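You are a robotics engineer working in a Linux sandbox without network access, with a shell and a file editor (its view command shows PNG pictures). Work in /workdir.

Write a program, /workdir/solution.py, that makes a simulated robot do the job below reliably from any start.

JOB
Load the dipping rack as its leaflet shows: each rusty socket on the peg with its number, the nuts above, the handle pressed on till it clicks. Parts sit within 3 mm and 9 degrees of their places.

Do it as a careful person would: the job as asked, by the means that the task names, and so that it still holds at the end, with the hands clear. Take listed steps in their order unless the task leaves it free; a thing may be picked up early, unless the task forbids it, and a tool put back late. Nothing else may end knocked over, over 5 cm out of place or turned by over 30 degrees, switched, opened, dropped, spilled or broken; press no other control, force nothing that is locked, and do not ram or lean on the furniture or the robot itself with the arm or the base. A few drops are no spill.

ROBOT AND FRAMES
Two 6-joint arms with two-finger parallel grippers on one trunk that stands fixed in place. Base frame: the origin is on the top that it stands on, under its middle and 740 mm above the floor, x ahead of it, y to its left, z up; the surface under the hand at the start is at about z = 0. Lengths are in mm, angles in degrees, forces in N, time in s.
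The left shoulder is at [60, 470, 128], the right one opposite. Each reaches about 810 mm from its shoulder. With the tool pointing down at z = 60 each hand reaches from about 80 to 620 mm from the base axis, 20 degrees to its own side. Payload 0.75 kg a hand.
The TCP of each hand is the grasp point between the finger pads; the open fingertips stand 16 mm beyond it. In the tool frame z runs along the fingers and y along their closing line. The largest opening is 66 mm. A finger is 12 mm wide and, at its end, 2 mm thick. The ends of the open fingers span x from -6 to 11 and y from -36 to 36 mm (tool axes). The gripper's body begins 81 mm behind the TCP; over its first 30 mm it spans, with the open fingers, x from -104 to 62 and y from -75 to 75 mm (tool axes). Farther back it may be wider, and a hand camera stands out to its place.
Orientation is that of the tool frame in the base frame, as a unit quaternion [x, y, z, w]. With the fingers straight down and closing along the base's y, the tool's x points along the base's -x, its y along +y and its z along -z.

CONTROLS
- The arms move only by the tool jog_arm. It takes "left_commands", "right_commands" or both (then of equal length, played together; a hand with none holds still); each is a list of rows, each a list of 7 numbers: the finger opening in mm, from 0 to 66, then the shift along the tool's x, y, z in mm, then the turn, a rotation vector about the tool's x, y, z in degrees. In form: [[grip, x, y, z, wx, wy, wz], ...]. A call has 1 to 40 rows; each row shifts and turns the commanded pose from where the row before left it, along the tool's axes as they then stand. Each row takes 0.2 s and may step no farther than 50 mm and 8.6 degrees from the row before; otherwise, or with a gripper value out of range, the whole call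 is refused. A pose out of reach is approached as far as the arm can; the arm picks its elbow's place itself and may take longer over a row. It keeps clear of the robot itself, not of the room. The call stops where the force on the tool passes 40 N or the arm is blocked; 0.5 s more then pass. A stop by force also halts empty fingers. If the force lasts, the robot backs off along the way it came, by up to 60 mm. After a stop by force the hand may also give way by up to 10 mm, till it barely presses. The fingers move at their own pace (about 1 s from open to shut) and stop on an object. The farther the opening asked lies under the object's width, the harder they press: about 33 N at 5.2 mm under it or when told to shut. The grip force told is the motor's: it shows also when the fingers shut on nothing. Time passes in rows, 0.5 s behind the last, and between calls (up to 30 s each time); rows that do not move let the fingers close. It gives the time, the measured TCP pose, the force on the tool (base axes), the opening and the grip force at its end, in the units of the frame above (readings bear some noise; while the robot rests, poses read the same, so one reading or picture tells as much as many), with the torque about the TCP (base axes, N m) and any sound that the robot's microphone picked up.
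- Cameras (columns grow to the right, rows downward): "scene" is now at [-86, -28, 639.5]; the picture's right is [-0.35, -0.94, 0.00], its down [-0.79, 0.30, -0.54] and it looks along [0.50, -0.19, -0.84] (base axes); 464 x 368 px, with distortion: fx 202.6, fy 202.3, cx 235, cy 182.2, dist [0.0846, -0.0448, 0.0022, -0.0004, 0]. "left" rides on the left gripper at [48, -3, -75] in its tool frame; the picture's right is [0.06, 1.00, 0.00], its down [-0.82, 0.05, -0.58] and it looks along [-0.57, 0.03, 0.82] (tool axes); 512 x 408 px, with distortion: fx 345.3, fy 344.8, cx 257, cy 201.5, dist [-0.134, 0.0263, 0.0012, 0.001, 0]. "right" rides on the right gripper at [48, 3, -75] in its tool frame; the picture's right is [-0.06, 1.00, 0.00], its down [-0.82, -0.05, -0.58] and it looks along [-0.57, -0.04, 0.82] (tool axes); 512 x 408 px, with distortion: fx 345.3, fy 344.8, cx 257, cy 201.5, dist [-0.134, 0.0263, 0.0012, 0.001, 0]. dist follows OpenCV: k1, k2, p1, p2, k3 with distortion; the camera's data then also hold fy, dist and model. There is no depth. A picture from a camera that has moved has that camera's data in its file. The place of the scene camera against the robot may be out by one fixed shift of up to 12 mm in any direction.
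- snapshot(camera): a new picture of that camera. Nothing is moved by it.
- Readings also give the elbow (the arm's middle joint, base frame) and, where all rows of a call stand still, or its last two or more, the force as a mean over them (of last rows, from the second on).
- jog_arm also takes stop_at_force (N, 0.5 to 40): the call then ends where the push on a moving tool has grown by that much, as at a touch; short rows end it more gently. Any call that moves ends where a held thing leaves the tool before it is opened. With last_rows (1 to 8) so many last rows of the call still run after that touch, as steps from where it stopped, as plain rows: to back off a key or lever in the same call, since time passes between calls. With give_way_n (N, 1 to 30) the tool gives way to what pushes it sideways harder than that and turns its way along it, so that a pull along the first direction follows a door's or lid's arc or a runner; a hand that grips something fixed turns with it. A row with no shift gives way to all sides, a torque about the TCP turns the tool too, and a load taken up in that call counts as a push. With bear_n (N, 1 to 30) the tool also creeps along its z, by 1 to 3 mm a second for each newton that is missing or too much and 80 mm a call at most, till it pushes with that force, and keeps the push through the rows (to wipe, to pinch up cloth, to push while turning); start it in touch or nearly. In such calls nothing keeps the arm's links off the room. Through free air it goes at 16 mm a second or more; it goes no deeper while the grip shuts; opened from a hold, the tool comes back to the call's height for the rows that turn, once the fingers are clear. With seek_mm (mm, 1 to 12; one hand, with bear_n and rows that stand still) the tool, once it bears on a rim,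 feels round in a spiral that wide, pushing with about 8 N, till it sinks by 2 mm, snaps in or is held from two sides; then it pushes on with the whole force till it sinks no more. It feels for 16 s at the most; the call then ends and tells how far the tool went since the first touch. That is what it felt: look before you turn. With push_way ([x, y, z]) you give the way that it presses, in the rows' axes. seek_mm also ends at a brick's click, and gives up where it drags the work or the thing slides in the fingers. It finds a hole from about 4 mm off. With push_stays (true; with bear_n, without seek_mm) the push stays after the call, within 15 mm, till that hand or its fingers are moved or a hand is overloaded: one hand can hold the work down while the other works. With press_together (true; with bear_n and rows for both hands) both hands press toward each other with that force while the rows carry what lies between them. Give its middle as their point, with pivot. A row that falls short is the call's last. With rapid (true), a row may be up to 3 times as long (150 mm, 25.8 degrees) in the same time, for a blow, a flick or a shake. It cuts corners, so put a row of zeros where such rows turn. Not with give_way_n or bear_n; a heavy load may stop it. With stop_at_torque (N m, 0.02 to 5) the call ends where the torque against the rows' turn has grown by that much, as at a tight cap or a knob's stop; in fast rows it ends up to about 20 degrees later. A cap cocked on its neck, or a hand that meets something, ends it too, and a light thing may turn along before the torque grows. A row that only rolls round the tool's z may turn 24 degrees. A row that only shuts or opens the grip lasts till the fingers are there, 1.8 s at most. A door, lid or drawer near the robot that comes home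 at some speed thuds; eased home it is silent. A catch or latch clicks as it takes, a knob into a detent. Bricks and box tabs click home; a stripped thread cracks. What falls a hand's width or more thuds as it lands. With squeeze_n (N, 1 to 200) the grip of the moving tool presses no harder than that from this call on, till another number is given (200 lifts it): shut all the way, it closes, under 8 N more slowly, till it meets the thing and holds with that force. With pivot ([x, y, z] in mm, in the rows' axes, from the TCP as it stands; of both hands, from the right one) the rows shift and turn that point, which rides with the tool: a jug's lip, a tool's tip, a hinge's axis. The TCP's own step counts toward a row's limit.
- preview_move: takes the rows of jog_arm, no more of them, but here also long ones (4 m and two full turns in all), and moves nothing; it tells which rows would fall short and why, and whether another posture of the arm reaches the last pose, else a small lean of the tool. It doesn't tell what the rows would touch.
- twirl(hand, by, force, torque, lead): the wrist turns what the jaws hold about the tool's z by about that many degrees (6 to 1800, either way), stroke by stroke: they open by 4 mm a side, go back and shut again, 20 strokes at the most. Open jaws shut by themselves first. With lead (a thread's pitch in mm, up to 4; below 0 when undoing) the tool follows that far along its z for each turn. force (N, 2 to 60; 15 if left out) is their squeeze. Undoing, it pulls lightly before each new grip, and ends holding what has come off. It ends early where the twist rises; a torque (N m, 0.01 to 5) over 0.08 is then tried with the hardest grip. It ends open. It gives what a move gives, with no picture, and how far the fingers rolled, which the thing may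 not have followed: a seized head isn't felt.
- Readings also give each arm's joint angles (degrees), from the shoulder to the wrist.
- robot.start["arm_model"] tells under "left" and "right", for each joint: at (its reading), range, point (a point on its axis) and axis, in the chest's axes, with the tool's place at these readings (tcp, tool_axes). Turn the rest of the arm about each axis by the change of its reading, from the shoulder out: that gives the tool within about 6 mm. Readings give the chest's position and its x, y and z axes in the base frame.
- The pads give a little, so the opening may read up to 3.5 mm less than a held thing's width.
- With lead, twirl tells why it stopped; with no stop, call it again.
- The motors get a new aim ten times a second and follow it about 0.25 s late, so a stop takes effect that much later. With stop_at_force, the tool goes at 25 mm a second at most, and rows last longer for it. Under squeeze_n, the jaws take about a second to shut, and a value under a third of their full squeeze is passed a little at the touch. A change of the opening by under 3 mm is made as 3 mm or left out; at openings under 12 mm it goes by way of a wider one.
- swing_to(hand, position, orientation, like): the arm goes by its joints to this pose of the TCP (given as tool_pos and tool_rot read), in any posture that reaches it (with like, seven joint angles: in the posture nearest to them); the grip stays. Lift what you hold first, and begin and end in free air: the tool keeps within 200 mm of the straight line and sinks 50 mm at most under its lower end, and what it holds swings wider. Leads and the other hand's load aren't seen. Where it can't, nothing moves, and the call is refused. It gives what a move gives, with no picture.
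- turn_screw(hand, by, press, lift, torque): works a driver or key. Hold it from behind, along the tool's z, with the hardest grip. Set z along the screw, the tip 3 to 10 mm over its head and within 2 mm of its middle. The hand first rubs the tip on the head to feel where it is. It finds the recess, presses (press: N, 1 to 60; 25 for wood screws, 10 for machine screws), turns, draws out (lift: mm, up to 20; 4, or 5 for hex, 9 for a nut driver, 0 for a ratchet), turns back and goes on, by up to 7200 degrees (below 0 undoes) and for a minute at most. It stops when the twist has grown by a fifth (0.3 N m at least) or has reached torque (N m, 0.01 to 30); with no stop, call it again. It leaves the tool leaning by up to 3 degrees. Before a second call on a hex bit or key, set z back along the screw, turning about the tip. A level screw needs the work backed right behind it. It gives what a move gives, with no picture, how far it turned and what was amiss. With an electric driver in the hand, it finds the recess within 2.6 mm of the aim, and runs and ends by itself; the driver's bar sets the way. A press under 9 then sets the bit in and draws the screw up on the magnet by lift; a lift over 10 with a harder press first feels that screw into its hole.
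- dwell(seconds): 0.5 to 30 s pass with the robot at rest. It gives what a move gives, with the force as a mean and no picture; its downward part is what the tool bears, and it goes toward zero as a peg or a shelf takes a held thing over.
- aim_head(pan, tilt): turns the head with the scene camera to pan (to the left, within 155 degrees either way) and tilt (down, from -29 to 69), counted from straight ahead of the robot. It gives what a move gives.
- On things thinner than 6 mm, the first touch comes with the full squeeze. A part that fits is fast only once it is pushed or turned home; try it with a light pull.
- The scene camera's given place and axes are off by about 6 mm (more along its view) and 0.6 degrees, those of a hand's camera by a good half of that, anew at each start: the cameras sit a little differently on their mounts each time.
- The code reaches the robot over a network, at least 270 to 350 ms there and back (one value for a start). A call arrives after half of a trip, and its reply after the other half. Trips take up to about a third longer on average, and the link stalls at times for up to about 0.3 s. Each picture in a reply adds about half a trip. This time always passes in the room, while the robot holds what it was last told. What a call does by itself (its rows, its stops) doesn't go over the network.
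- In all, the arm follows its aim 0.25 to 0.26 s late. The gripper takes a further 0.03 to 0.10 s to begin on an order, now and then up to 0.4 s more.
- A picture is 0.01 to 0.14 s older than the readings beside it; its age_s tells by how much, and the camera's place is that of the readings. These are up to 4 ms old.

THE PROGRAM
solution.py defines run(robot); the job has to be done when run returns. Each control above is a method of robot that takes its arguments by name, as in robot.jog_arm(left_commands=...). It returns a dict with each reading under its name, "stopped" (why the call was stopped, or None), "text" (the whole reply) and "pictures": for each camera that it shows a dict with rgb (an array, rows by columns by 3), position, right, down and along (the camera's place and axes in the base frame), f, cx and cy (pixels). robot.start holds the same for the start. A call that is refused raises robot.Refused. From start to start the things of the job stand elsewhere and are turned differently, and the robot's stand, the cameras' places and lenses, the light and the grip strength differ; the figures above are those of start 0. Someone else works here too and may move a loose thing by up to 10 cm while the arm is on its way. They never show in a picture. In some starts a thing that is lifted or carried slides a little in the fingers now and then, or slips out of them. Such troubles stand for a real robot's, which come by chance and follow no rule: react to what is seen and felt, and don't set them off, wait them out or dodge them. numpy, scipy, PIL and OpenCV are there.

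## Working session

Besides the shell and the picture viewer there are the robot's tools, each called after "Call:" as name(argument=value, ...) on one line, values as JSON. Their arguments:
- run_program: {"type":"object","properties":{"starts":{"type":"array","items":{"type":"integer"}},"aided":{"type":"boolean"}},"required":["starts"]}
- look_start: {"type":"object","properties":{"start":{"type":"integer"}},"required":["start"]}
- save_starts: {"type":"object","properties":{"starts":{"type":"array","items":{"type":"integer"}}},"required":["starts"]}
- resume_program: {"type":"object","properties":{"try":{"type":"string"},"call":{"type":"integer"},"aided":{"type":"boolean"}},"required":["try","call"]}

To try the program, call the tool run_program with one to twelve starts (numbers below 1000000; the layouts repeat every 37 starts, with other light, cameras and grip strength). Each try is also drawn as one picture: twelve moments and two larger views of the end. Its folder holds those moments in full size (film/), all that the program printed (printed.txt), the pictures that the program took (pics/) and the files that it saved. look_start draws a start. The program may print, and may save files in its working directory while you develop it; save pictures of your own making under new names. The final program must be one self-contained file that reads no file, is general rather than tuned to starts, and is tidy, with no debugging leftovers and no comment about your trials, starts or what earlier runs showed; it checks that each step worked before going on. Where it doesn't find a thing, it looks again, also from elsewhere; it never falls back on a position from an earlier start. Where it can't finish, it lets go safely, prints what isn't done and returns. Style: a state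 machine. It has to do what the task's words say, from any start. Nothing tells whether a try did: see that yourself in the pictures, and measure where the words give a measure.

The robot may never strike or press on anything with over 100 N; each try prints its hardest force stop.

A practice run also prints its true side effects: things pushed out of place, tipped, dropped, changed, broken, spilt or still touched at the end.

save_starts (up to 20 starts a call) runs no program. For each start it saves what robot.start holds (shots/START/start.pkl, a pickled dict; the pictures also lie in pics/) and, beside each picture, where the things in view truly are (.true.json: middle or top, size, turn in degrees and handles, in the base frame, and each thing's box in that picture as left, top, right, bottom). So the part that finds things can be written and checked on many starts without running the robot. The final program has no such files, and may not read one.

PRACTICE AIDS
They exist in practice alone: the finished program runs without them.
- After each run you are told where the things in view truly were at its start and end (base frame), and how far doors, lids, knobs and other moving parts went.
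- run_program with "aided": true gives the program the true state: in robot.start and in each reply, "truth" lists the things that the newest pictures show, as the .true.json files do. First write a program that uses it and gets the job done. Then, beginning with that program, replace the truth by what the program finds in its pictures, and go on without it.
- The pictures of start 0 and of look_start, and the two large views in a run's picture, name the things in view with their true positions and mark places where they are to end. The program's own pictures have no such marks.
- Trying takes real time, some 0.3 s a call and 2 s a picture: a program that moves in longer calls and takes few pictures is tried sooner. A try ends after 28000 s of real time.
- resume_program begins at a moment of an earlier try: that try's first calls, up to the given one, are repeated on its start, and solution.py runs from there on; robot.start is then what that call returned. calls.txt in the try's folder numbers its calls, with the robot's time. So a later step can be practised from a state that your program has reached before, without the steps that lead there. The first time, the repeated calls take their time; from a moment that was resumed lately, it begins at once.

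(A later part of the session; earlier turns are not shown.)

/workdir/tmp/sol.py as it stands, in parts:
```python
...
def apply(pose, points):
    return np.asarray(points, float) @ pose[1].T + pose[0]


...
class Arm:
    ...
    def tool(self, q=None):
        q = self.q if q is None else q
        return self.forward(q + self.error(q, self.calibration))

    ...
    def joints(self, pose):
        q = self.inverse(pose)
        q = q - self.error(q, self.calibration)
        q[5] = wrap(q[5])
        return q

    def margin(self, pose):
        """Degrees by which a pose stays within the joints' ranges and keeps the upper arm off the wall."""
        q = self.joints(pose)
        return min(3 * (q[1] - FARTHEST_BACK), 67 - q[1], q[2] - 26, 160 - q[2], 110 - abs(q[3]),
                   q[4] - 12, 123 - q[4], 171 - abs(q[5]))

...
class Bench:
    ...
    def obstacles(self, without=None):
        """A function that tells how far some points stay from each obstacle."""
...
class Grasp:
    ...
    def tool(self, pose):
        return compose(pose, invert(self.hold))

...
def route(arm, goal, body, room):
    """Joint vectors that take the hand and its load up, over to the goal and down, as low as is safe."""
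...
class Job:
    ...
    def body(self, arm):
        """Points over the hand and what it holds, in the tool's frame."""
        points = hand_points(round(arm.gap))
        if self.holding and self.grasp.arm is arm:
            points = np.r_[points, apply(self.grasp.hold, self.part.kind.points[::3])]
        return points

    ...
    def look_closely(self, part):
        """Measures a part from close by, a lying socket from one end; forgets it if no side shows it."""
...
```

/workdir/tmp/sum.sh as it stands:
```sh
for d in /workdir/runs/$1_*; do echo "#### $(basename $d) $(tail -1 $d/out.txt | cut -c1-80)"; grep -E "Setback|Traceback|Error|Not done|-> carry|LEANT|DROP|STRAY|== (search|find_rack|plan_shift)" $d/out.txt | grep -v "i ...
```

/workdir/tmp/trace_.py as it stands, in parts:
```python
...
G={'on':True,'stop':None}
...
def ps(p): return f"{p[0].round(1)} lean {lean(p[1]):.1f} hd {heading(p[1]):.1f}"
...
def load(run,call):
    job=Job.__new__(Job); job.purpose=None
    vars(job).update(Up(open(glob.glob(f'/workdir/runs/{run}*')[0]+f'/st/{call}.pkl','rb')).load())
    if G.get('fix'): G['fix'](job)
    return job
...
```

```bash
cd /workdir; bash tmp/sum.sh 026 130 | grep -v "plan_shift" | head -150; echo; tail -30 runs/026_start43/out.txt
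```

```text
#### 026_start37 Not done: socket 22, socket 19, socket 17, socket 14, socket 12, deck, nut, nut,
[237]   DROP socket 22 at [ 396. -102.  103.] rack [ 321. -103.   11.] None
Setback: the socket 22 does not sit in its place
[251] == search socket 22 t 378.9 cpu 24
Setback: the right arm has no clear way
Setback: the right arm has no clear way
Setback: the right arm has no clear way
Setback: the right arm has no clear way
Setback: the right arm has no clear way
Setback: the right arm has no clear way
Setback: the right arm has no clear way
Setback: the right arm has no clear way
Setback: the right arm has no clear way
Setback: the right arm has no clear way
Setback: the right arm has no clear way
Setback: the right arm has no clear way
Not done: socket 22, socket 19, socket 17, socket 14, socket 12, deck, nut, nut, nut, nut, nut, nut, collar, handle
#### 026_start38 The rack is loaded.
[88]   DROP tube at [410.  44.  84.] rack [ 275. -101.   11.] None
Setback: the tube is not where it was
[93] == search collar t 148.0 cpu 16
[239]   DROP socket 24 at [ 152. -126.  164.] rack [ 275. -101.   11.] thud
Setback: the socket 24 does not sit in its place
[252] == search socket 24 t 379.5 cpu 27
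Setback: the socket 19 is not where it was
Setback: the socket 19 is not where it was
[513]   -> carry [-1.3  0.6 27.1] [array([-0.29,  0.73,  0.  ])]
[544]   DROP socket 14 at [ 204. -182.  106.] rack [ 275. -101.   10.] thud
Setback: the socket 14 does not sit in its place
[557] == search socket 14 t 773.9 cpu 45
[615]   -> carry [ 0.1 -0.7 22.4] [array([-0.57,  0.79,  0.  ])]
[760]   DROP nut at [222. -23. 105.] rack [ 275. -101.   11.] None
Setback: the nut does not sit in its place
[773] == search nut t 1099.4 cpu 56
[831]   DROP nut at [ 234. -123.  108.] rack [ 275. -101.   11.] thud
Setback: the nut does not sit in its place
[845] == search nut t 1219.5 cpu 58
#### 026_start41 The rack is loaded.
[230]   DROP socket 22 at [ 359. -101.  119.] rack [318. -97.  11.] None
Setback: the socket 22 does not sit in its place
[244] == search socket 22 t 349.2 cpu 22
[254]   STRAY socket 22 [402.  -8.  20.] 4 m 0.89 s 0.96 [402.8  -1.8  16.1] lean 179.8 hd -142.3
[478]   -> carry [ 0.1  0.2 25. ] [array([ 0.1 , -0.04,  0.  ])]
Setback: the right arm stopped: stopped in row 13 (right hand): the held thing left the tool; the commanded pose is now the measur
Setback: the nut does not sit in its place
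[951] == search nut t 1213.3 cpu 53
[1120]   -> carry [-1.4  0.4 27.6] [array([ 0.75, -0.81,  0.  ])]
[1131]   -> carry [-1.   0.2 28.1] [array([-1.04,  0.66,  0.  ])]
[1140]   -> carry [ 0.1  1.3 27. ] [array([0.48, 0.87, 0.  ])]
[1150]   -> carry [ 0.9 -0.4 25.6] [array([ 0.67, -1.35,  0.  ])]
#### 026_start42 Not done: socket 17, socket 14, socket 12, deck, nut, nut, nut, nut, nut, nut, c
[361]   DROP socket 17 at [158.  76.  92.] rack [316. -97.  10.] None
Setback: the socket 17 does not sit in its place
[374] == search socket 17 t 497.2 cpu 29
Setback: the socket 17 cannot be taken where it is
Setback: the socket 17 cannot be taken where it is
Setback: the socket 17 cannot be taken where it is
Setback: the socket 17 cannot be taken where it is
Setback: the socket 17 cannot be taken where it is
Setback: the socket 17 cannot be taken where it is
Setback: the socket 17 cannot be taken where it is
Setback: the socket 17 cannot be taken where it is
Setback: the socket 17 cannot be taken where it is
Setback: the socket 17 cannot be taken where it is
Setback: the socket 17 cannot be taken where it is
Setback: the socket 17 cannot be taken where it is
Not done: socket 17, socket 14, socket 12, deck, nut, nut, nut, nut, nut, nut, collar, handle
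#### 026_start43 Not done: all parts
Setback: the left arm stopped: stopped in row 15 (left hand): the arm was blocked; the commanded pose is now the measured one
Setback: the left arm stopped: it fell short
Setback: the left arm stopped: it fell short
Setback: the left arm stopped: it fell short
Setback: the left arm stopped: it fell short
Setback: the left arm stopped: it fell short
Setback: the left arm stopped: it fell short
Setback: the left arm stopped: it fell short
Setback: the left arm stopped: it fell short
Setback: the left arm stopped: it fell short
Setback: the left arm stopped: it fell short
Setback: the left arm stopped: it fell short
Setback: the left arm stopped: it fell short
Setback: the left arm stopped: it fell short
Not done: all parts
#### 026_start44 The rack is loaded.
[90]   DROP tube at [321. -99. 136.] rack [321. -99.  11.] None
[111]   DROP socket 24 at [358. -42. 102.] rack [321. -99.  10.] None
Setback: the socket 24 does not sit in its place
[125] == search socket 24 t 218.0 cpu 16
[135]   STRAY socket 24 [353. -30.  20.] 4 m 0.85 s 0.98 [351.2 -29.4  28.9] lean 0.2 hd 21.9
Setback: the left arm stopped: stopped in row 6 (left hand): the held thing left the tool; the commanded pose is now the measured 
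[231] == search socket 22 t 373.5 cpu 25
[391]   -> carry [-0.9  1.3 24. ] [array([-0.29,  0.01,  0.  ])]
[401]   -> carry [ 0.3  0.7 22.8] [array([ 0.46, -0.11,  0.  ])]
[411]   -> carry [-0.4  0.  21.6] [array([-0.37,  1.1 ,  0.  ])]
[456]   -> carry [-0.9 -0.8 22.7] [array([-0.09,  0.05,  0.  ])]
[464]   -> carry [ 1.7 -0.7 22.4] [array([0.42, 0.44, 0.  ])]
[499]   DROP socket 17 at [418.  27.  76.] rack [ 321. -100.   11.] None
[501] == search socket 17 t 732.6 cpu 44
Setback: the left arm stopped: stopped in row 8 (left hand): the held thing left the tool; the commanded pose is now the measured 
[518] == search socket 17 t 761.4 cpu 46
[733]   DROP socket 12 at [199. -59.  33.] rack [320. -99.  11.] None
[736] == search socket 12 t 1008.0 cpu 60
Setback: the handle is not where it was
[1238]   DROP handle at [227.  56.  79.] rack [ 321. -100.   10.] None
[1240] == search handle t 1682.4 cpu 78
[1256]   STRAY handle [210. -55.  20.] 4 m 0.78 s 1.00 [210.8 -64.3  11.6] lean 104.0 hd -90.0
[1338]   -> carry [ 1.2 -1.  22.7] [array([ 0.46, -0.82,  0.  ])]
[1348]   -> carry [-0.5  1.4 25.9] [array([-0.11,  1.04,  0.  ])]
[1355]   -> carry [-1.4 -1.1 26.3] [array([-0.95,  0.  ,  0.  ])]
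[1368]   -> carry [ 2.   0.5 24.9] [array([0.45, 0.1 , 0.  ])]
#### 026_start45 The rack is loaded.
Setback: the socket 22 is not where it was
Setback: the socket 22 is not where it was
[190] == search socket 22 t 257.3 cpu 22
[668]   DROP handle at [198. -81.  61.] rack [ 317. -203.   10.] None
[670] == search handle t 972.5 cpu 47
#### 026_start46 The rack is loaded.
[205]   DROP socket 24 at [224. -20.  38.] rack [ 317. -100.   11.] None
[208] == search socket 24 t 294.3 cpu 22
[258]   DROP socket 22 at [ 255. -243.   99.] rack [ 318. -101.   11.] None
Setback: the socket 22 does not sit in its place
[271] == search socket 22 t 413.2 cpu 27
[493]   DROP socket 14 at [276. -75.  43.] rack [ 318. -100.   11.] None
[832]   DROP nut at [ 379. -450.   72.] rack [ 318. -100.   11.] None
Setback: the nut does not sit in its place
[845] == search nut t 1205.5 cpu 52
[1104]   -> carry [ 1.1 -2.  25.9] [array([-0.28, -0.39,  0.  ])]
[1114]   -> carry [-0.4  0.2 25.8] [array([0.63, 1.57, 0.  ])]
#### 026_start52 Not done: nut, collar, handle
[288]   DROP socket 19 at [220. -42.  69.] rack [327. -99.  11.] None
[290] == search socket 19 t 390.5 cpu 22
[567]   -> carry [-1.   0.4 20.2] [array([ 0.36, -0.63,  0.  ])]
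[602]   DROP deck at [ 329. -101.  142.] rack [328. -99.  10.] None
Setback: the deck does not sit in its place
[615] == search deck t 879.7 cpu 42
[625]   STRAY deck [ 401. -171.   20.] 4 m 0.89 s 0.87 [ 393.9 -194.7   34.8] lean 19.9 hd 0.6
[697]   DROP nut at [ 304. -290.   60.] rack [328. -98.  10.] None
[699] == search nut t 1021.8 cpu 49
[857]   DROP nut at [ 426. -282.   88.] rack [328. -99.  11.] None
Setback: the nut does not sit in its place
[870] == search nut t 1279.7 cpu 56
Setback: the nut cannot be taken where it is
Setback: the nut cannot be taken where it is
Setback: the nut cannot be taken where it is
Setback: the nut cannot be taken where it is
Setback: the nut cannot be taken where it is
Setback: the nut cannot be taken where it is
Setback: the nut cannot be taken where it is
Setback: the nut cannot be taken where it is
Setback: the nut cannot be taken where it is

Setback: the left arm stopped: it fell short
[6] == recover  t 10.4 cpu 1
[6] == locate  t 10.4 cpu 1
Setback: the left arm stopped: it fell short
[7] == recover  t 11.4 cpu 1
[7] == locate  t 11.4 cpu 1
Setback: the left arm stopped: it fell short
[8] == recover  t 12.4 cpu 1
[8] == locate  t 12.4 cpu 1
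Setback: the left arm stopped: it fell short
[9] == recover  t 13.4 cpu 1
[9] == locate  t 13.4 cpu 1
Setback: the left arm stopped: it fell short
[10] == recover  t 14.5 cpu 1
[10] == locate  t 14.5 cpu 1
Setback: the left arm stopped: it fell short
[11] == recover  t 15.5 cpu 1
[11] == locate  t 15.5 cpu 1
Setback: the left arm stopped: it fell short
[12] == recover  t 16.5 cpu 1
[12] == locate  t 16.5 cpu 1
Setback: the left arm stopped: it fell short
[13] == recover  t 17.6 cpu 1
[13] == locate  t 17.6 cpu 1
Setback: the left arm stopped: it fell short
[14] == recover  t 18.6 cpu 1
[14] == locate  t 18.6 cpu 1
Setback: the left arm stopped: it fell short
[15] == give_up  t 19.6 cpu 1
Not done: all parts
```

```bash
cd /workdir; cat tmp/trace_.py; cat tmp/wrapper.py; cat tmp/wrapper_drops.py; cat tmp/rp.py; cat tmp/ed.py; cat tmp/build.sh; cat tmp/z3.py
```

```text
"""dev tracing: wraps sol's functions to log; used by the wrapper and by replay"""
from dev import *
import sol, time, traceback
from sol import *
T0=time.time()
class Cap(BaseException): pass
class Rec2:
    def __init__(s,robot): s.__dict__.update(robot=robot,log=[],start=robot.start,Refused=robot.Refused)
    def __getattr__(s,n):
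        def f(**kw):
            if len(s.log)>G.get('cap',2600) or time.time()-T0>G.get('wall',3000): raise Cap(f'CAP at {len(s.log)} calls, {time.time()-T0:.0f} s')
            try: r=getattr(s.robot,n)(**kw)
            except s.robot.Refused as e:
                s.log.append((n,kw,str(e))); raise
            c=dict(r)
            if 'pictures' in c: c['pictures']={k:{a:b for a,b in v.items() if a!='rgb'} for k,v in c['pictures'].items()}
            s.log.append((n,kw,c)); return r
        return f
G={'on':True,'stop':None}
def N(): return len(G['robot'].log)+(G['resume'][1] if G.get('resume') else 0)
def P(*a):
    if G['on']: print(f'[{N()}]',*a)
def wrap_(owner,name,after):
    f=getattr(owner,name)
    def g(*a,**k):
        r=f(*a,**k); after(r,*a,**k); return r
    g.__name__=name; setattr(owner,name,g)
def ps(p): return f"{p[0].round(1)} lean {lean(p[1]):.1f} hd {heading(p[1]):.1f}"
STATES='locate calibrate survey choose search inspect plan plan_shift pick set_down carry insert press release verify align find_rack recover give_up finish'.split()
class Pk(pickle.Pickler):
    def persistent_id(s,o):
        if isinstance(o,Kind): return o.name
        if o is G['robot']: return 'robot'
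class Up(pickle.Unpickler):
    def persistent_load(s,n): return G['robot'] if n=='robot' else {k.name:k for k in KINDS}[n]
def dump(job):
    d=G.get('dumpdir')
    if d: os.makedirs(d+'/st',exist_ok=True); Pk(open(f'{d}/st/{N()}.pkl','wb')).dump({k:v for k,v in vars(job).items() if k!='purpose'})
def load(run,call):
    job=Job.__new__(Job); job.purpose=None
    vars(job).update(Up(open(glob.glob(f'/workdir/runs/{run}*')[0]+f'/st/{call}.pkl','rb')).load())
    if G.get('fix'): G['fix'](job)
    return job
def resumed(run,call):
    job=load(run,call); job.locate=getattr(job,G.get('first','choose')); job.run()
def inject():
    """practice only: opens the fingers in mid-move; G['drops'] = slot -> rows after the grip"""
    orig=Arm.send
    def send(a,aims):
        job=G.get('job'); k=None
        if 'redrops' in G: k=G['redrops'].get(str(N()))
        elif job and job.holding and job.grasp.arm is a and a.grip==0 and G.get('drops',{}).get(len(job.rack.load)) is not None:
            n=len(job.rack.load); k=G['drops'][n]
            if k>=min(len(aims),38): G['drops'][n]-=min(len(aims),38); k=None
            else: G['drops'][n]=None
        if k is None: return orig(a,aims)
        G.setdefault('done',{})[N()]=k
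        if 'redrops' not in G: json.dump(G['done'],open('drops.json','w'))
        batch=list(aims[:k+2]); batch+=[batch[-1]]*(k+3-len(batch)); rows=a.rows(batch,0)
        for r in list(rows.values())[0][k:]: r[0]=float(job.grasp.gap(14))
        a.read(a.robot.jog_arm(**rows)); a.aim=np.array(batch[-1]); h=a.reply.get('heard'); a.read(a.robot.jog_arm(**a.rows([a.aim]*2,0)))
        P('  DROP',job.part.kind.name,'at',apply(compose(a.tool(),job.grasp.hold),job.part.kind.middle).round(0),'rack',job.rack.pose[0].round(0),h)
        raise Stopped('injected drop')
    Arm.send=send
def install():
    inject()
    for s in STATES:
        if not hasattr(Job,s): continue
        def mk(s,f):
            def g(job):
                G['job']=job
                if s=='choose' and not job.holding: dump(job)
                if s not in('choose',): P('==',s,job.part.kind.name if job.part else '', 't',max(a.reply['clock'] for a in job.arms),'cpu %.0f'%time.process_time())
                r=f(job)
                if s=='calibrate': P('  rack',ps(job.rack.pose),job.rack.numbers(),len(job.rack.sightings),[a.calibration[6:].round(1) for a in job.arms])
                if s=='survey': P('  parts',len(job.bench.parts),sorted(p.kind.name for p in job.bench.parts))
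                if s=='insert': P('  ->',r.__name__,job.right.miss(job.tool_over_seat(0))[:3].round(1),job.misses[-1:])
                if s=='inspect': P('  at',ps(job.part.pose))
                if s in('plan','plan_shift') and job.grasp:
                    t=job.grasp.tool(job.part.pose); P('  ',job.purpose.__name__,job.grasp.arm.side,'facing %.0f tilt %.0f lean %.0f width %.1f'%(facing(t[1]),tilt(t[1]),job.grasp.lean,job.grasp.width))
                if G['stop'] and G['stop'](job,s): return None
                return r
            g.__name__=s; return g
        setattr(Job,s,mk(s,getattr(Job,s)))
    wrap_(sol,'fit_held',lambda r,v,k,h:P('  held m %.2f'%r.match,'d',(apply(r.pose,k.middle)-apply(h,k.middle)).round(1),'turn',turn_vector(r.pose[1]@h[1].T).round(1)))
    wrap_(Rack,'measure',lambda r,s,v,g,*x:P('  rack m %.2f s %.2f'%(r.match,r.seen),'d',(r.pose[0]-s.pose[0]).round(1),'%.1f'%wrap(heading(r.pose[1])-heading(s.pose[1]))))
    wrap_(Arm,'creep',lambda r,a,g,*x:(not r or G.get('v')) and P('  creep',r,'miss',a.miss(g)[:3].round(1),'F %.1f/%.1f'%(a.force[2],a.drag)))
    wrap_(Arm,'centre',lambda r,a,g,*x:P('  centre miss',a.miss(g).round(1)))
    wrap_(Arm,'push',lambda r,a,*x:P('  push z %.1f'%(a.tool()[0][2]),a.tool()[0][:2],a.force))
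    wrap_(Rack,'gauge_twist',lambda r,s,v:P('  twist',r,'%.1f'%s.twist))
    wrap_(Planner,'play',lambda r,*a:P('  play',r))
    wrap_(Arm,'fingers',lambda r,a,o:o==0 and P('  gap',a.gap))
    f=sol.fit_edges
    def fe(views,shape,shade,pose,spread,*a):
        r=f(views,shape,shade,pose,spread,*a)
        if sys._getframe(1).f_code.co_name=='shows_seated':
            d=compose(invert(pose),r.pose); P('  seated m %.2f s %.2f'%(r.match,r.seen),ps(d))
        return r
    sol.fit_edges=fe
    def snd(r,a,aims):
        if a.reply.get('heard'): P('  HEARD',a.reply['heard'])
        for k in a.reply:
            if 'leant' in k: P('  LEANT',k,a.q.round(1))
    wrap_(Arm,'send',snd)
    wrap_(sol,'fit_stray',lambda r,v,t,k,p,*x:P('  STRAY',k.name,p.round(0),len(v),'m %.2f s %.2f'%(r.match,r.seen),r.pose and ps((apply(r.pose,k.middle),r.pose[1]))))
    wrap_(Bench,'confirm',lambda r,b,p,v:r or P('  not confirmed'))
    f2=sol.best_of
    def bo(fits):
        r=f2(fits)
        if sys._getframe(1).f_code.co_name=='confirm': P('  confirm m %.2f s %.2f'%(r.match,r.seen),'d',(r.pose[0]-sys._getframe(1).f_locals['part'].pose[0]).round(1))
        return r
    sol.best_of=bo
def traced(robot,stop=None,resume=None,fix=None,drops=None):
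    G['drops']=drops or {}
    G['resume']=resume; G['dumpdir']='.'; G['fix']=fix; json.dump(resume,open('resume.json','w')); tofile(); G['robot']=r=Rec2(robot); G['stop']=stop; install()
    try: resumed(*resume) if resume else sol.run(r)
    except Cap as e: print(e)
    except Exception: traceback.print_exc(file=sys.stdout)
    finally:
        st=dict(robot.start); pickle.dump((st,r.log),open('log.pkl','wb'))
        open('code.py','w').write(open(sol.__file__).read())
import sys; sys.path.insert(0,'/workdir/tmp')
from trace_ import *
def run(robot):
    traced(robot)
import sys; sys.path.insert(0,'/workdir/tmp')
from trace_ import *
def run(robot):
    n=startno(); rng=np.random.default_rng(n); G['cap']=3200; G['wall']=4200
    slots=[s for s in range(16) if rng.random()<(.15 if s==7 else .5 if s in(0,15) else .3)]
    traced(robot,drops={s:int(rng.integers(7,30)) for s in slots})
"""offline replay of a run: from rp import *; job=replay(run, upto)"""
from trace_ import *
import trace_
class End(BaseException): pass
class Replay:
    class Refused(Exception): pass
    def __init__(s,run,upto=None):
        s.dir=glob.glob(f'/workdir/runs/{run}*')[0]; s.start,s.rec=pickle.load(open(s.dir+'/log.pkl','rb')); s.i=0; s.resume=json.load(open(s.dir+'/resume.json')) if os.path.exists(s.dir+'/resume.json') else None; s.off=s.resume[1] if s.resume else 0; s.upto=upto-s.off if upto else len(s.rec)
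        G['redrops']=json.load(open(s.dir+'/drops.json')) if os.path.exists(s.dir+'/drops.json') else {}
        s.files=sorted(f for f in glob.glob(s.dir+'/pics/*.png') if not os.path.basename(f).startswith('000'))
        s.files.sort(key=lambda f:int(os.path.basename(f).split('_')[0])); s.pics={}; k=0
        for i,(n,kw,r) in enumerate(s.rec):
            if isinstance(r,dict):
                for c in r.get('pictures',{}):
                    s.pics[i,c]=s.files[k] if k<len(s.files) else None; k+=1
    def reply(s,i):
        n,kw,r=s.rec[i]
        if isinstance(r,str): raise s.Refused(r)
        r=dict(r); r['pictures']={c:dict(v,rgb=np.array(Image.open(s.pics[i,c]).convert('RGB'))) for c,v in r.get('pictures',{}).items()}
        return r
    def __getattr__(s,name):
        def f(**kw):
            if s.i>=s.upto or s.rec[s.i][0]!=name: raise End(f'end at {s.i} {name}')
            s.i+=1; return s.reply(s.i-1)
        return f
VIEWS={}
def replay(run,upto=None,quiet=True):
    R=Replay(run,upto); G['robot']=r=Rec2(R); G['on']=not quiet; G['resume']=R.resume
    if not G.get('inst'):
        install(); G['inst']=1; wrap_(Arm,'look',lambda v,a:VIEWS.__setitem__(N(),v))
    try: resumed(*R.resume) if R.resume else sol.run(r)
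    except End as e: print(e)
    return G['job']
def replay_from(run,call,upto=None,quiet=True):
    """starts from the state saved at that call"""
    R=Replay(run,upto); R.i=call-R.off; G['robot']=Rec2(R); G['on']=not quiet; G['resume']=(run,call)
    if not G.get('inst'):
        install(); G['inst']=1; wrap_(Arm,'look',lambda v,a:VIEWS.__setitem__(N(),v))
    try: resumed(run,call)
    except End as e: print(e)
    return G['job']
def pics(run,calls,cols=4,sc=.5,f='/workdir/tmp/m.png'):
    R=Replay(run); ims=[]
    for (i,c),p in R.pics.items():
        if i+1+R.off in calls:
            im=cv2.resize(np.array(Image.open(p).convert('RGB'))[::-1,::-1],(int(512*sc),int(408*sc)),interpolation=cv2.INTER_AREA if sc<1 else cv2.INTER_CUBIC); cv2.putText(im,f'{i+1+R.off}{c[0]}',(2,12),0,.45,(255,0,0),1); ims.append(im)
    cols=min(cols,len(ims)); ims+=[ims[0]*0]*(-len(ims)%cols)
    Image.fromarray(np.vstack([np.hstack(ims[i:i+cols]) for i in range(0,len(ims),cols)])).save(f)
if __name__=='__main__':
    a=sys.argv; calls=eval('['+a[2]+']') if '-' not in a[2] else range(int(a[2].split('-')[0]),int(a[2].split('-')[1])+1)
    pics(a[1],calls,int(a[3]) if len(a)>3 else 4,float(a[4]) if len(a)>4 else .5)
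import glob
def sub(a,b,n=1):
    hits=[f for f in sorted(glob.glob('/workdir/src/*.py')) if a in open(f).read()]
    assert len(hits)==1 or (n==0 and hits),(hits,a[:80])
    for f in hits:
        s=open(f).read(); assert n==0 or s.count(a)==n,(f,s.count(a),a[:80]); open(f,'w').write(s.replace(a,b))
def between(a,b,new):
    """replace from the start of a up to (not including) b"""
    hits=[f for f in sorted(glob.glob('/workdir/src/*.py')) if a in open(f).read()]
    assert len(hits)==1,(hits,a)
    s=open(hits[0]).read(); assert s.count(a)==1; i=s.index(a); j=s.index(b,i+len(a)) if b else len(s); open(hits[0],'w').write(s[:i]+new+s[j:])
cd /workdir; cat src/[a-z]_*.py > tmp/sol.py
from rp import *
class R:
    Refused=Exception
    def preview_move(s,**k): return {}
G['robot']=R()
runs=[f'021_start{n}' for n in range(12,25) if n not in(13,22)]+[os.path.basename(d) for d in sorted(glob.glob('/workdir/runs/018_*')) if int(d.split('start')[1])<12 or d.endswith('13')]
for run in runs[int(sys.argv[1])::2]:
    c=sorted(int(f.split('/')[-1][:-4]) for f in glob.glob(f'/workdir/runs/{run}/st/*.pkl'))[0]
    job=Job.__new__(Job); vars(job).update(Up(open(f'/workdir/runs/{run}/st/{c}.pkl','rb')).load()); b=job.bench; b.tried=[]; b.map_heaps(); job.holding=False; job.setbacks=0
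    out=''; t=time.time()
    for slot in job.slots:
        ps_=job.loose(slot.kind)
        if ps_:
            job.part=part=min(ps_,key=lambda p:norm(p.middle()-job.rack.pose[0]))
            try:
                job.travel=lambda arm,pose:route(arm,pose,hand_points(66),b.obstacles())
                for a in job.arms: a.look=lambda:1
                assert job.look_at(part.middle(),job.by_reach(part.pose[0]),200,0)[1]
                s=job.plan(); s=s if s==job.pick else s(); g=job.grasp; T=g.tool(part.pose)
                job.travel(g.arm,backed_off(T))
                out+=' '+('' if job.purpose==job.carry else g.arm.side[0].upper())+'%.0f'%tilt(T[1])
            except Trouble as e: out+=f' [{e} {part.pose[0].round()}]'
            b.parts.remove(part)
        else: out+=' -'
        job.rack.load.append(Part(slot.kind,slot.pose))
    print(run,out,'%.0fs'%(time.time()-t))
```

```bash
cd /workdir; head -20 runs/026_start43/out.txt; cat runs/026_start43/calls.txt | cut -c1-300 | head -12; ls runs/026_start43 runs/026_start43/film; cd tmp; python - <<'E'
import pickle
st,log=pickle.load(open('/workdir/runs/026_start43/log.pkl','rb'))
for k,v in st.items():
    if k not in('pictures','arm_model','text'): print(k,v)
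print(st['text'])
for n,kw,r in log[:3]:
    print(n,{k:len(v) for k,v in kw.items()}); print(r['text'])
E
```

```text
[0] == locate  t 0.0 cpu 1
[0] == calibrate  t 0.0 cpu 1
Setback: the left arm stopped: stopped in row 15 (left hand): the arm was blocked; the commanded pose is now the measured one
[1] == recover  t 4.2 cpu 1
[1] == locate  t 4.2 cpu 1
Setback: the left arm stopped: it fell short
[3] == recover  t 7.3 cpu 1
[3] == locate  t 7.3 cpu 1
Setback: the left arm stopped: it fell short
[4] == recover  t 8.3 cpu 1
[4] == locate  t 8.3 cpu 1
Setback: the left arm stopped: it fell short
[5] == recover  t 9.3 cpu 1
[5] == locate  t 9.3 cpu 1
Setback: the left arm stopped: it fell short
[6] == recover  t 10.4 cpu 1
[6] == locate  t 10.4 cpu 1
Setback: the left arm stopped: it fell short
[7] == recover  t 11.4 cpu 1
[7] == locate  t 11.4 cpu 1
1 4.2 s jog_arm
2 6.3 s jog_arm
3 7.3 s jog_arm
4 8.3 s jog_arm
5 9.3 s jog_arm
6 10.4 s jog_arm
7 11.4 s jog_arm
8 12.4 s jog_arm
9 13.4 s jog_arm
10 14.5 s jog_arm
11 15.5 s jog_arm
12 16.5 s jog_arm
runs/026_start43:
calls.txt
code.py
film
film.png
log.pkl
out.txt
pics
printed.txt
resume.json
solution.py

runs/026_start43/film:
00_0s.png
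01_0s.png
02_6s.png
03_6s.png
04_6s.png
05_11s.png
06_11s.png
07_17s.png
08_17s.png
09_17s.png
10_21s.png
11_21s.png
stopped None
clock 0.0
left_tool_pos [288.2, -10.2, 210.3]
left_tool_rot [0.002, 1.0, 0.01, -0.004]
left_wrist_force [0.2, 0.4, -0.8]
left_torque [0.04, 0.05, 0.01]
left_finger_gap 66.0
left_grip_force 0.0
left_joint angles [64.6, 51.9, 0.0, 9.5, 0.0, 119.9, 64.3]
left_elbow [177.0, 224.1, 266.2]
right_tool_pos [306.6, -354.7, 249.3]
right_tool_rot [0.001, 1.0, -0.003, -0.005]
right_wrist_force [-0.2, 0.0, 0.4]
right_torque [-0.01, 0.03, 0.01]
right_finger_gap 66.0
right_grip_force 0.1
right_joint angles [25.1, -15.9, 0.0, 102.8, -0.1, 93.8, 25.2]
right_elbow [37.0, -480.8, 433.0]
chest position [-0.0, -0.0, 128.1]
chest axes [[1.0, 0.0004, 0.0], [-0.0004, 1.0, 0.0], [0.0, 0.0, 1.0]]
head pan, tilt [-18.0, 54.6]
clock: 0.0
left_tool_pos: [288.2, -10.2, 210.3]
left_tool_rot: [0.002, 1.0, 0.01, -0.004]
left_wrist_force: [0.2, 0.4, -0.8]
left_torque: [0.04, 0.05, 0.01]
left_finger_gap: 66.0
left_grip_force: 0.0
left_joint angles: [64.6, 51.9, 0.0, 9.5, 0.0, 119.9, 64.3]
left_elbow: [177.0, 224.1, 266.2]
right_tool_pos: [306.6, -354.7, 249.3]
right_tool_rot: [0.001, 1.0, -0.003, -0.005]
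right_wrist_force: [-0.2, 0.0, 0.4]
right_torque: [-0.01, 0.03, 0.01]
right_finger_gap: 66.0
right_grip_force: 0.1
right_joint angles: [25.1, -15.9, 0.0, 102.8, -0.1, 93.8, 25.2]
right_elbow: [37.0, -480.8, 433.0]
chest position: [-0.0, -0.0, 128.1]
chest axes: [[1.0, 0.0004, 0.0], [-0.0004, 1.0, 0.0], [0.0, 0.0, 1.0]]
head pan, tilt: [-18.0, 54.6]
jog_arm {'left_commands': 15}
clock: 4.2
left_tool_pos: [544.3, 303.8, 247.4]
left_tool_rot: [0.162, 0.987, -0.011, -0.003]
left_wrist_force: [-3.9, 0.8, -3.0]
left_torque: [0.02, 0.17, 0.02]
left_finger_gap: 66.0
left_grip_force: 0.0
left_joint angles: [18.4, 51.8, 0.0, 1.2, 1.6, 127.1, 0.6]
left_elbow: [319.0, 384.1, 267.2]
right_tool_pos: [306.5, -354.7, 249.4]
right_tool_rot: [0.002, 1.0, -0.003, -0.005]
right_wrist_force: [-0.6, -0.3, -0.9]
right_torque: [0.03, -0.05, 0.02]
right_finger_gap: 66.0
right_grip_force: 0.1
right_joint angles: [25.2, -15.9, 0.0, 102.8, -0.1, 93.8, 25.3]
right_elbow: [37.0, -480.8, 433.0]
left joints allow a turn about the tool's z of: [0.0, 0.0]
chest position: [-0.0, -0.0, 128.1]
chest axes: [[1.0, 0.0, 0.0], [0.0, 1.0, 0.0], [0.0, 0.0, 1.0]]
head pan, tilt: [-18.0, 54.6]
stops so far: 1
stopped in row 15 (left hand): the arm was blocked; the commanded pose is now the measured one
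jog_arm {'right_commands': 6}
clock: 6.3
left_tool_pos: [544.5, 304.1, 247.3]
left_tool_rot: [0.162, 0.987, -0.011, -0.003]
left_wrist_force: [-3.1, 1.3, -2.4]
left_torque: [0.04, 0.14, -0.02]
left_finger_gap: 66.0
left_grip_force: 0.1
left_joint angles: [18.4, 51.8, 0.0, 1.2, 1.6, 127.1, 0.6]
left_elbow: [319.0, 384.1, 267.2]
right_tool_pos: [350.1, -380.2, 213.4]
right_tool_rot: [-0.171, 0.985, 0.0, 0.004]
right_wrist_force: [1.5, 0.4, 2.8]
right_torque: [-0.1, 0.12, -0.02]
right_finger_gap: 66.0
right_grip_force: 0.1
right_joint angles: [17.2, -10.7, 0.0, 104.7, -0.1, 85.6, -2.5]
right_elbow: [63.0, -469.0, 434.1]
right joints allow a turn about the tool's z of: [170.0, -170.0]
chest position: [-0.0, -0.0, 128.1]
chest axes: [[1.0, 0.0, 0.0], [0.0, 1.0, 0.0], [0.0, 0.0, 1.0]]
head pan, tilt: [-18.0, 54.6]
stops so far: 1
jog_arm {'left_commands': 13}
clock: 7.3
left_tool_pos: [544.5, 304.2, 247.2]
left_tool_rot: [0.162, 0.987, -0.011, -0.003]
left_wrist_force: [-2.2, 1.2, -2.3]
left_torque: [0.04, 0.14, -0.06]
left_finger_gap: 66.0
left_grip_force: 0.0
left_joint angles: [18.4, 51.8, 0.0, 1.2, 1.6, 127.1, 0.6]
left_elbow: [319.0, 384.1, 267.2]
left hand out of reach, approached as far as the arm can: row 1 (row 1: joint 3, 5 at its end (1 is at the shoulder); short by 4.0 mm and 0.0 degrees)
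right_tool_pos: [350.5, -380.3, 212.5]
right_tool_rot: [-0.171, 0.985, 0.0, 0.004]
right_wrist_force: [0.6, -0.7, 1.4]
right_torque: [-0.07, 0.13, -0.01]
right_finger_gap: 66.0
right_grip_force: 0.0
right_joint angles: [17.2, -10.6, 0.0, 104.7, -0.1, 85.5, -2.5]
right_elbow: [63.0, -469.0, 434.1]
left joints allow a turn about the tool's z of: [0.0, 0.0]
chest position: [-0.0, -0.0, 128.1]
chest axes: [[1.0, 0.0, 0.0], [0.0, 1.0, 0.0], [0.0, 0.0, 1.0]]
head pan, tilt: [-18.0, 54.6]
stops so far: 1
```

```bash
cd /workdir; bash tmp/sum.sh 026 130 | grep -v "plan_shift" | sed -n '/026_start64/,$p'
```

```text
#### 026_start64 Not done: nut, nut, collar, handle
Setback: the socket 24 is not where it was
Setback: the socket 24 is not where it was
[235]   DROP socket 22 at [201. -58.  39.] rack [ 317. -100.   11.] None
[238] == search socket 22 t 354.0 cpu 22
[343]   -> carry [ 0.4 -0.5 27. ] [array([0.28, 0.03, 0.  ])]
[481]   DROP socket 14 at [261. -36.  70.] rack [ 317. -101.   10.] None
Setback: the socket 14 does not sit in its place
[494] == search socket 14 t 650.5 cpu 35
[811]   DROP nut at [ 355. -100.  153.] rack [ 317. -100.   11.] None
Setback: the nut does not sit in its place
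[824] == search nut t 1082.8 cpu 49
[834]   STRAY nut [ 320. -129.   69.] 4 m 0.58 s 0.82 [ 319.6 -129.3   66.2] lean 91.2 hd 12.0
Setback: the nut is not to be seen
[928] == search  t 1238.8 cpu 60
[938]   STRAY nut [ 320. -129.   69.] 4 m 0.60 s 0.84 [ 319.6 -129.5   66.7] lean 90.6 hd 12.8
Setback: the nut is not to be seen
[996]   DROP nut at [ 244. -184.  170.] rack [ 316. -100.   11.] thud
Setback: the nut does not sit in its place
[1038] == search  t 1432.2 cpu 71
[1048]   STRAY nut [ 321. -130.   69.] 4 m 0.60 s 0.84 [ 320.1 -129.4   66.4] lean 90.9 hd 10.7
Setback: the nut is not to be seen
[1118] == search  t 1560.4 cpu 78
[1128]   STRAY nut [ 321. -130.   69.] 4 m 0.59 s 0.84 [ 320.2 -129.2   66.6] lean 90.9 hd 12.2
Setback: the nut is not to be seen
[1201] == search  t 1688.0 cpu 85
[1211]   STRAY nut [ 321. -130.   69.] 4 m 0.59 s 0.84 [ 320.4 -130.    66. ] lean 88.4 hd 71.3
Setback: the nut is not to be seen
[1279]   -> carry [-0.1 -0.3 26.6] [array([ 0.14, -0.3 ,  0.  ])]
[1290]   -> carry [-1.3  0.8 30.6] [array([ 0.46, -0.02,  0.  ])]
[1302]   -> carry [-1.4  1.3 28.5] [array([0.93, 0.06, 0.  ])]
[1310]   -> carry [-1.1  2.  28.9] [array([ 0.44, -0.03,  0.  ])]
[1319]   -> carry [-0.4  0.4 27.9] [array([ 0.21, -0.12,  0.  ])]
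[1331]   -> carry [ 0.1  0.3 29.2] [array([0.01, 0.08, 0.  ])]
Setback: the nut does not go on
[1379]   -> carry [ 1.2 -1.1 26.2] [array([ 1.02, -0.26,  0.  ])]
[1391]   -> carry [-0.3  0.  30.4] [array([-0.02, -0.14,  0.  ])]
[1403]   -> carry [-3.2 -0.1 27.5] [array([1.07, 0.06, 0.  ])]
[1416]   -> carry [-3.1  0.  27.1] [array([-0.49,  0.05,  0.  ])]
[1428]   -> carry [-1.3  1.8 29.4] [array([1.1 , 0.45, 0.  ])]
[1437]   -> carry [-1.   1.3 27.4] [array([1.09, 0.32, 0.  ])]
Setback: the nut does not go on
[1483]   -> carry [ 2.   1.3 30.4] [array([0.45, 0.24, 0.  ])]
[1495]   -> carry [ 1.1 -0.6 28.6] [array([ 0.2 , -1.16,  0.  ])]
[1505]   -> carry [-1.2  0.1 29. ] [array([-0.13, -0.11,  0.  ])]
[1516]   -> carry [-0.8  0.7 30.8] [array([-1.23,  0.08,  0.  ])]
[1526]   -> carry [-1.9  2.4 27.6] [array([ 2.37, -0.28,  0.  ])]
[1538]   -> carry [-1.7  1.6 28.5] [array([1.4 , 0.33, 0.  ])]
Setback: the nut does not go on
[1584]   -> carry [-0.1 -0.1 26.8] [array([0.68, 0.04, 0.  ])]
[1597]   -> carry [ 0.2  0.1 29.5] [array([ 0.18, -0.16,  0.  ])]
[1608]   -> carry [-2.5  0.6 26.4] [array([-0.23,  0.42,  0.  ])]
[1619]   -> carry [-1.  -1.6 28.2] [array([-0.48, -0.75,  0.  ])]
[1629]   -> carry [-2.4  2.7 29. ] [array([0.51, 0.1 , 0.  ])]
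[1641]   -> carry [-1.7  1.5 29.3] [array([0.76, 0.2 , 0.  ])]
Setback: the nut does not go on
[1692]   -> carry [-0.2  0.5 28.1] [array([0.73, 0.15, 0.  ])]
[1703]   -> carry [ 1.5  0.4 28.6] [array([0.91, 0.18, 0.  ])]
[1716]   -> carry [ 0.7  0.2 28.2] [array([0.96, 0.43, 0.  ])]
[1728]   -> carry [-1.5 -2.2 27.3] [array([-0.19, -0.84,  0.  ])]
[1737]   -> carry [-0.1  1.6 28. ] [array([0.56, 0.34, 0.  ])]
[1747]   -> carry [-2.   0.2 29.2] [array([-0.85, -0.28,  0.  ])]
Setback: the nut does not go on
[1796]   -> carry [ 0.2  1.5 32. ] [array([ 0.95, -0.08,  0.  ])]
[1807]   -> carry [-0.6 -0.6 27.7] [array([-0.11, -0.16,  0.  ])]
[1818]   -> carry [ 0.1  0.7 28. ] [array([0.22, 0.3 , 0.  ])]
[1827]   -> carry [-1.2  0.9 28.2] [array([0.53, 0.06, 0.  ])]
[1837]   -> carry [ 0.3  0.7 29.3] [array([0.04, 0.01, 0.  ])]
[1848]   -> carry [-2.2 -0.7 27.2] [array([-0.09, -0.51,  0.  ])]
Setback: the nut does not go on
[1897]   -> carry [-0.3 -1.1 25.9] [array([0.53, 0.17, 0.  ])]
[1909]   -> carry [-1.7 -2.9 28. ] [array([-0.03, -0.36,  0.  ])]
[1922]   -> carry [-2.6 -1.4 27.2] [array([-0.21,  0.09,  0.  ])]
[1931]   -> carry [-0.5 -0.1 28.4] [array([ 0.17, -0.08,  0.  ])]
[1941]   -> carry [ 0.   2.4 27.2] [array([1.09, 0.26, 0.  ])]
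[1952]   -> carry [-2.7  0.6 28. ] [array([0.38, 0.28, 0.  ])]
Setback: the nut does not go on
[2002]   -> carry [ 1.7  1.6 32.9] [array([ 0.35, -0.45,  0.  ])]
[2011]   -> carry [ 0.3  1.5 28. ] [array([0.65, 0.36, 0.  ])]
[2021]   -> carry [ 0.1 -0.2 28.8] [array([ 0.39, -0.33,  0.  ])]
[2032]   -> carry [-1.5  0.3 28.2] [array([-0.61,  0.09,  0.  ])]
[2046]   -> carry [-0.3  1.6 26.4] [array([0.15, 0.28, 0.  ])]
Not done: nut, nut, collar, handle
```

```bash
cd /workdir; python - <<'E'
import pickle,glob
import numpy as np
rows=[]
for f in sorted(glob.glob('shots/*/start.pkl'),key=lambda f:int(f.split('/')[1])):
    st=pickle.load(open(f,'rb')); rows.append((f.split('/')[1],st))
for d in sorted(glob.glob('runs/026_*')):
    st,_=pickle.load(open(d+'/log.pkl','rb')); rows.append((d[5:],st))
for n,st in rows:
    L,R=st['left_joint angles'],st['right_joint angles']
    if L[3]<40 or R[3]<40 or not n.isdigit() or R[1]<-15 or n in '6 15 27 0 1'.split(): print(n,st['left_tool_pos'],L[:2],L[3],L[5],'|',st['right_tool_pos'],R[:2],R[3],R[5])
print(min(st['left_tool_pos'][2] for n,st in rows),min(st['right_tool_pos'][2] for n,st in rows))
print([j['range'] for j in st['arm_model']['left']['joints']] if 'joints' in st['arm_model']['left'] else st['arm_model']['left'])
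E
```

```text
0 [323.4, 140.3, 214.8] [51.4, 13.0] 75.6 92.4 | [300.9, -184.0, 275.1] [49.9, 4.2] 75.9 100.8
1 [288.3, 10.0, 213.3] [63.6, 37.2] 36.8 107.0 | [313.1, -277.8, 340.3] [37.3, -3.5] 72.2 112.0
3 [351.4, 34.8, 213.6] [56.2, 42.3] 27.6 111.2 | [339.8, -315.0, 304.9] [29.0, -5.4] 81.4 104.8
6 [397.0, 470.1, 294.0] [0.1, -2.5] 80.3 103.0 | [322.3, -491.2, 300.9] [-4.6, -16.3] 93.2 103.8
8 [288.1, 2.8, 213.5] [63.9, 39.9] 31.9 109.2 | [380.3, -436.6, 278.3] [5.9, -5.9] 87.2 99.5
13 [288.1, -2.0, 212.9] [64.2, 42.5] 27.2 111.4 | [347.0, -398.3, 249.7] [14.1, -11.4] 98.5 93.8
15 [349.4, 48.1, 213.8] [55.6, 36.3] 38.4 106.3 | [296.0, -193.0, 273.2] [49.6, 2.1] 78.9 99.9
17 [288.3, 1.8, 214.0] [64.0, 40.5] 30.9 109.6 | [288.1, -302.9, 321.7] [36.2, -11.5] 84.6 107.8
18 [349.8, 49.3, 213.9] [55.5, 35.9] 39.1 106.0 | [331.5, -381.8, 247.7] [17.9, -13.4] 100.8 93.4
20 [288.8, -5.5, 213.7] [64.3, 45.0] 22.3 113.6 | [276.6, -313.6, 320.9] [35.8, -14.5] 87.6 107.5
23 [288.6, -4.8, 213.8] [64.3, 44.3] 23.7 113.0 | [355.2, -358.7, 258.4] [20.7, -7.6] 92.9 95.6
24 [287.7, 6.0, 213.9] [63.8, 38.5] 34.5 108.0 | [313.8, -407.5, 290.2] [13.9, -16.9] 95.8 101.8
27 [341.0, 88.0, 214.3] [53.7, 24.9] 57.7 98.4 | [362.6, -206.0, 215.5] [41.1, 8.8] 81.2 90.9
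35 [347.3, 59.7, 235.3] [55.0, 34.8] 36.8 109.4 | [327.6, -259.6, 263.2] [38.2, -2.8] 86.7 97.0
36 [287.1, 28.7, 256.7] [62.8, 36.3] 29.7 115.0 | [269.5, -228.3, 318.4] [49.0, -4.6] 77.9 107.4
026_start37 [323.4, 141.8, 272.7] [51.3, 14.3] 62.5 104.2 | [375.0, -182.1, 215.4] [42.5, 13.9] 74.1 92.8
026_start38 [348.8, 53.2, 213.5] [55.3, 34.7] 41.3 105.1 | [295.2, -295.6, 338.6] [36.5, -8.5] 78.1 111.2
026_start41 [344.9, 74.1, 241.3] [54.3, 30.5] 43.1 107.4 | [303.8, -178.6, 247.7] [50.1, 4.7] 80.4 95.7
026_start42 [340.7, 88.2, 214.7] [53.7, 24.8] 57.8 98.4 | [295.7, -192.5, 295.0] [49.6, 2.9] 73.5 104.3
026_start43 [288.2, -10.2, 210.3] [64.6, 51.9] 9.5 119.9 | [306.6, -354.7, 249.3] [25.1, -15.9] 102.8 93.8
026_start44 [311.7, 166.1, 274.1] [50.3, 8.4] 70.5 101.8 | [333.9, -114.2, 214.3] [52.4, 18.9] 67.0 95.1
026_start45 [288.3, -8.3, 213.9] [64.5, 47.4] 17.7 115.9 | [333.8, -290.5, 273.7] [33.2, -5.0] 87.1 98.7
026_start46 [349.1, 46.1, 213.8] [55.7, 37.1] 37.0 107.0 | [390.0, -258.5, 216.1] [32.5, 6.7] 83.9 90.1
026_start52 [343.2, 80.5, 214.0] [54.0, 26.8] 54.6 99.6 | [289.1, -202.7, 294.4] [49.4, 0.5] 76.6 103.7
026_start64 [348.8, 52.9, 237.5] [55.3, 38.0] 30.5 112.4 | [288.1, -204.0, 305.9] [49.3, 0.7] 74.1 105.9
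203.5 214.3
{'at': [55.31, 38.03, 0.0, 30.54, 0.01, 112.45, 55.01], 'range': [[-175.0, 175.0], [-104.0, 70.0], [0.0, 0.0], [2.0, 178.0], [-175.0, 175.0], [-105.0, 126.0], [-175.0, 175.0]], 'point': [[60.0, 470.0, -48.0], [60.0, 470.0, 0.0], [60.0, 470.0, 0.0], [191.9, 279.5, 199.7], [297.8, 126.4, 272.8], [350.8, 49.9, 309.3], [349.8, 51.4, 204.6]], 'axis': [[0.0, 0.0, -1.0], [0.8222, 0.5692, 0.0], [0.0, 0.0, 0.0], [0.8222, 0.5692, 0.0], [-0.5298, 0.7654, -0.3654], [0.8223, 0.5691, -0.0001], [0.0101, -0.0145, 0.9998]], 'slides': [False, False, False, False, False, False, False], 'tcp': [348.9, 52.8, 109.6], 'tool_axes': [[-0.9999, 0.0045, 0.0094], [0.0046, 0.9999, 0.0144], [-0.0093, 0.0145, -0.9999]]}
```

```bash
cd /workdir; sed -n '/== search socket 22/,$p' runs/026_start37/out.txt | head -50; ls runs/026_start37/st
```

```text
[251] == search socket 22 t 378.9 cpu 24
[253] == inspect socket 22 t 385.8 cpu 26
[255]   at [482.2 -84.5  31.5] lean 180.0 hd -140.7
[255] == plan socket 22 t 390.0 cpu 26
[255] == plan_shift socket 22 t 390.0 cpu 26
[255]    set_down right facing -98 tilt 40 lean 90 width 29.9
[255] == pick socket 22 t 390.0 cpu 31
[257]   confirm m 0.91 s 1.00 d [-0.9  2.  -1.1]
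[257]   play 16
[262]   centre miss [ 0.1 -0.1  0.6 -0.2 -0.  -0.1]
[263]   gap 29.2
[265]   held m 0.90 d [ 1.2  0.9 -0.2] turn [-0.3 -0.3 -0.9]
[265] == set_down socket 22 t 412.0 cpu 31
[267]   held m 0.80 d [-0.1 -0.2  0.4] turn [-0.2  0.2  1.3]
[276] == inspect socket 22 t 435.8 cpu 32
Setback: the right arm has no clear way
[276] == recover socket 22 t 435.8 cpu 33
[277] == inspect socket 22 t 437.9 cpu 33
Setback: the right arm has no clear way
[277] == recover socket 22 t 437.9 cpu 33
[278] == inspect socket 22 t 439.6 cpu 33
Setback: the right arm has no clear way
[278] == recover socket 22 t 439.6 cpu 34
[279] == inspect socket 22 t 441.4 cpu 34
Setback: the right arm has no clear way
[279] == recover socket 22 t 441.4 cpu 35
[280] == inspect socket 22 t 443.4 cpu 35
Setback: the right arm has no clear way
[280] == recover socket 22 t 443.4 cpu 35
[281] == inspect socket 22 t 445.0 cpu 35
Setback: the right arm has no clear way
[281] == recover socket 22 t 445.0 cpu 35
[282] == inspect socket 22 t 446.8 cpu 35
Setback: the right arm has no clear way
[282] == recover socket 22 t 446.8 cpu 36
[283] == inspect socket 22 t 448.9 cpu 36
Setback: the right arm has no clear way
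[283] == recover socket 22 t 448.9 cpu 37
[284] == inspect socket 22 t 450.6 cpu 37
Setback: the right arm has no clear way
[284] == recover socket 22 t 450.6 cpu 37
[285] == inspect socket 22 t 452.2 cpu 37
Setback: the right arm has no clear way
[285] == recover socket 22 t 452.2 cpu 37
[286] == inspect socket 22 t 454.1 cpu 37
Setback: the right arm has no clear way
[286] == recover socket 22 t 454.1 cpu 38
[287] == inspect socket 22 t 455.8 cpu 38
Setback: the right arm has no clear way
[287] == give_up socket 22 t 455.8 cpu 38
187.pkl
218.pkl
251.pkl
253.pkl
277.pkl
278.pkl
279.pkl
280.pkl
281.pkl
282.pkl
283.pkl
284.pkl
285.pkl
286.pkl
287.pkl
72.pkl
```

```bash
cd /workdir/tmp; cat > a1.py <<'E'
from rp import *
class R:
    Refused=Exception
    def preview_move(s,**k): return {}
G['robot']=R()
job=load('026_start37',278); arm=job.right; b=job.bench; part=job.part
print(ps(part.pose),arm.q.round(1),ps(arm.tool()),arm.margin(arm.tool()),b.wall)
room=b.obstacles(); body=job.body(arm)
print('now',room(apply(arm.tool(),body)).round(0))
def trav(arm,pose):
    print('goal',ps(pose),arm.joints(pose).round(1),arm.margin(pose),room(apply(pose,body)).round(0))
    try: print(len(route(arm,pose,body,room)))
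    except Trouble as e: print(e)
job.travel=trav
for a in job.arms: a.look=lambda:None
job.holding=False
job.look_closely(part)
E
python a1.py; python rp.py 026_start37 253,255,257,265,267 5 .5
```

```text
[ 476.  -415.8   14.9] lean 90.0 hd 164.7 [ -16.5   19.9  110.4   60.7   65.6 -131.1] [ 476.8 -428.9   67.7] lean 129.4 hd 70.6 39.92846393675032 -625.0
now [ 59. 110. 104.  69.  98. 113.  72.  59.  40.  21.  inf  -9.]
goal [ 459.7 -463.9  103.5] lean 180.0 hd 0.0 [  0.4  11.6  99.1   2.1  69.6 -80.4] 53.41242491584295 [ 99. 131. 167. 156. 118. 104. 129. 129.  85.  75.  75.  58.  inf  93.]
the right arm has no clear way
goal [ 494.3 -465.5  103.5] lean 180.0 hd 0.0 [   0.1   17.7   90.     2.1   72.5 -110.7] 49.27206478946884 [115. 152. 167. 185. 145. 118. 127. 110.  99.  75.  58.  inf  91.]
the right arm has no clear way
goal [ 430.5 -445.1  103.5] lean 180.0 hd 0.0 [  3.3   6.6 105.9   2.1  67.7 -47.4] 54.099442351503725 [ 93. 107. 139. 144. 125.  94.  82. 112. 112.  75.  75.  75.  58.  inf 106.]
the right arm has no clear way
```

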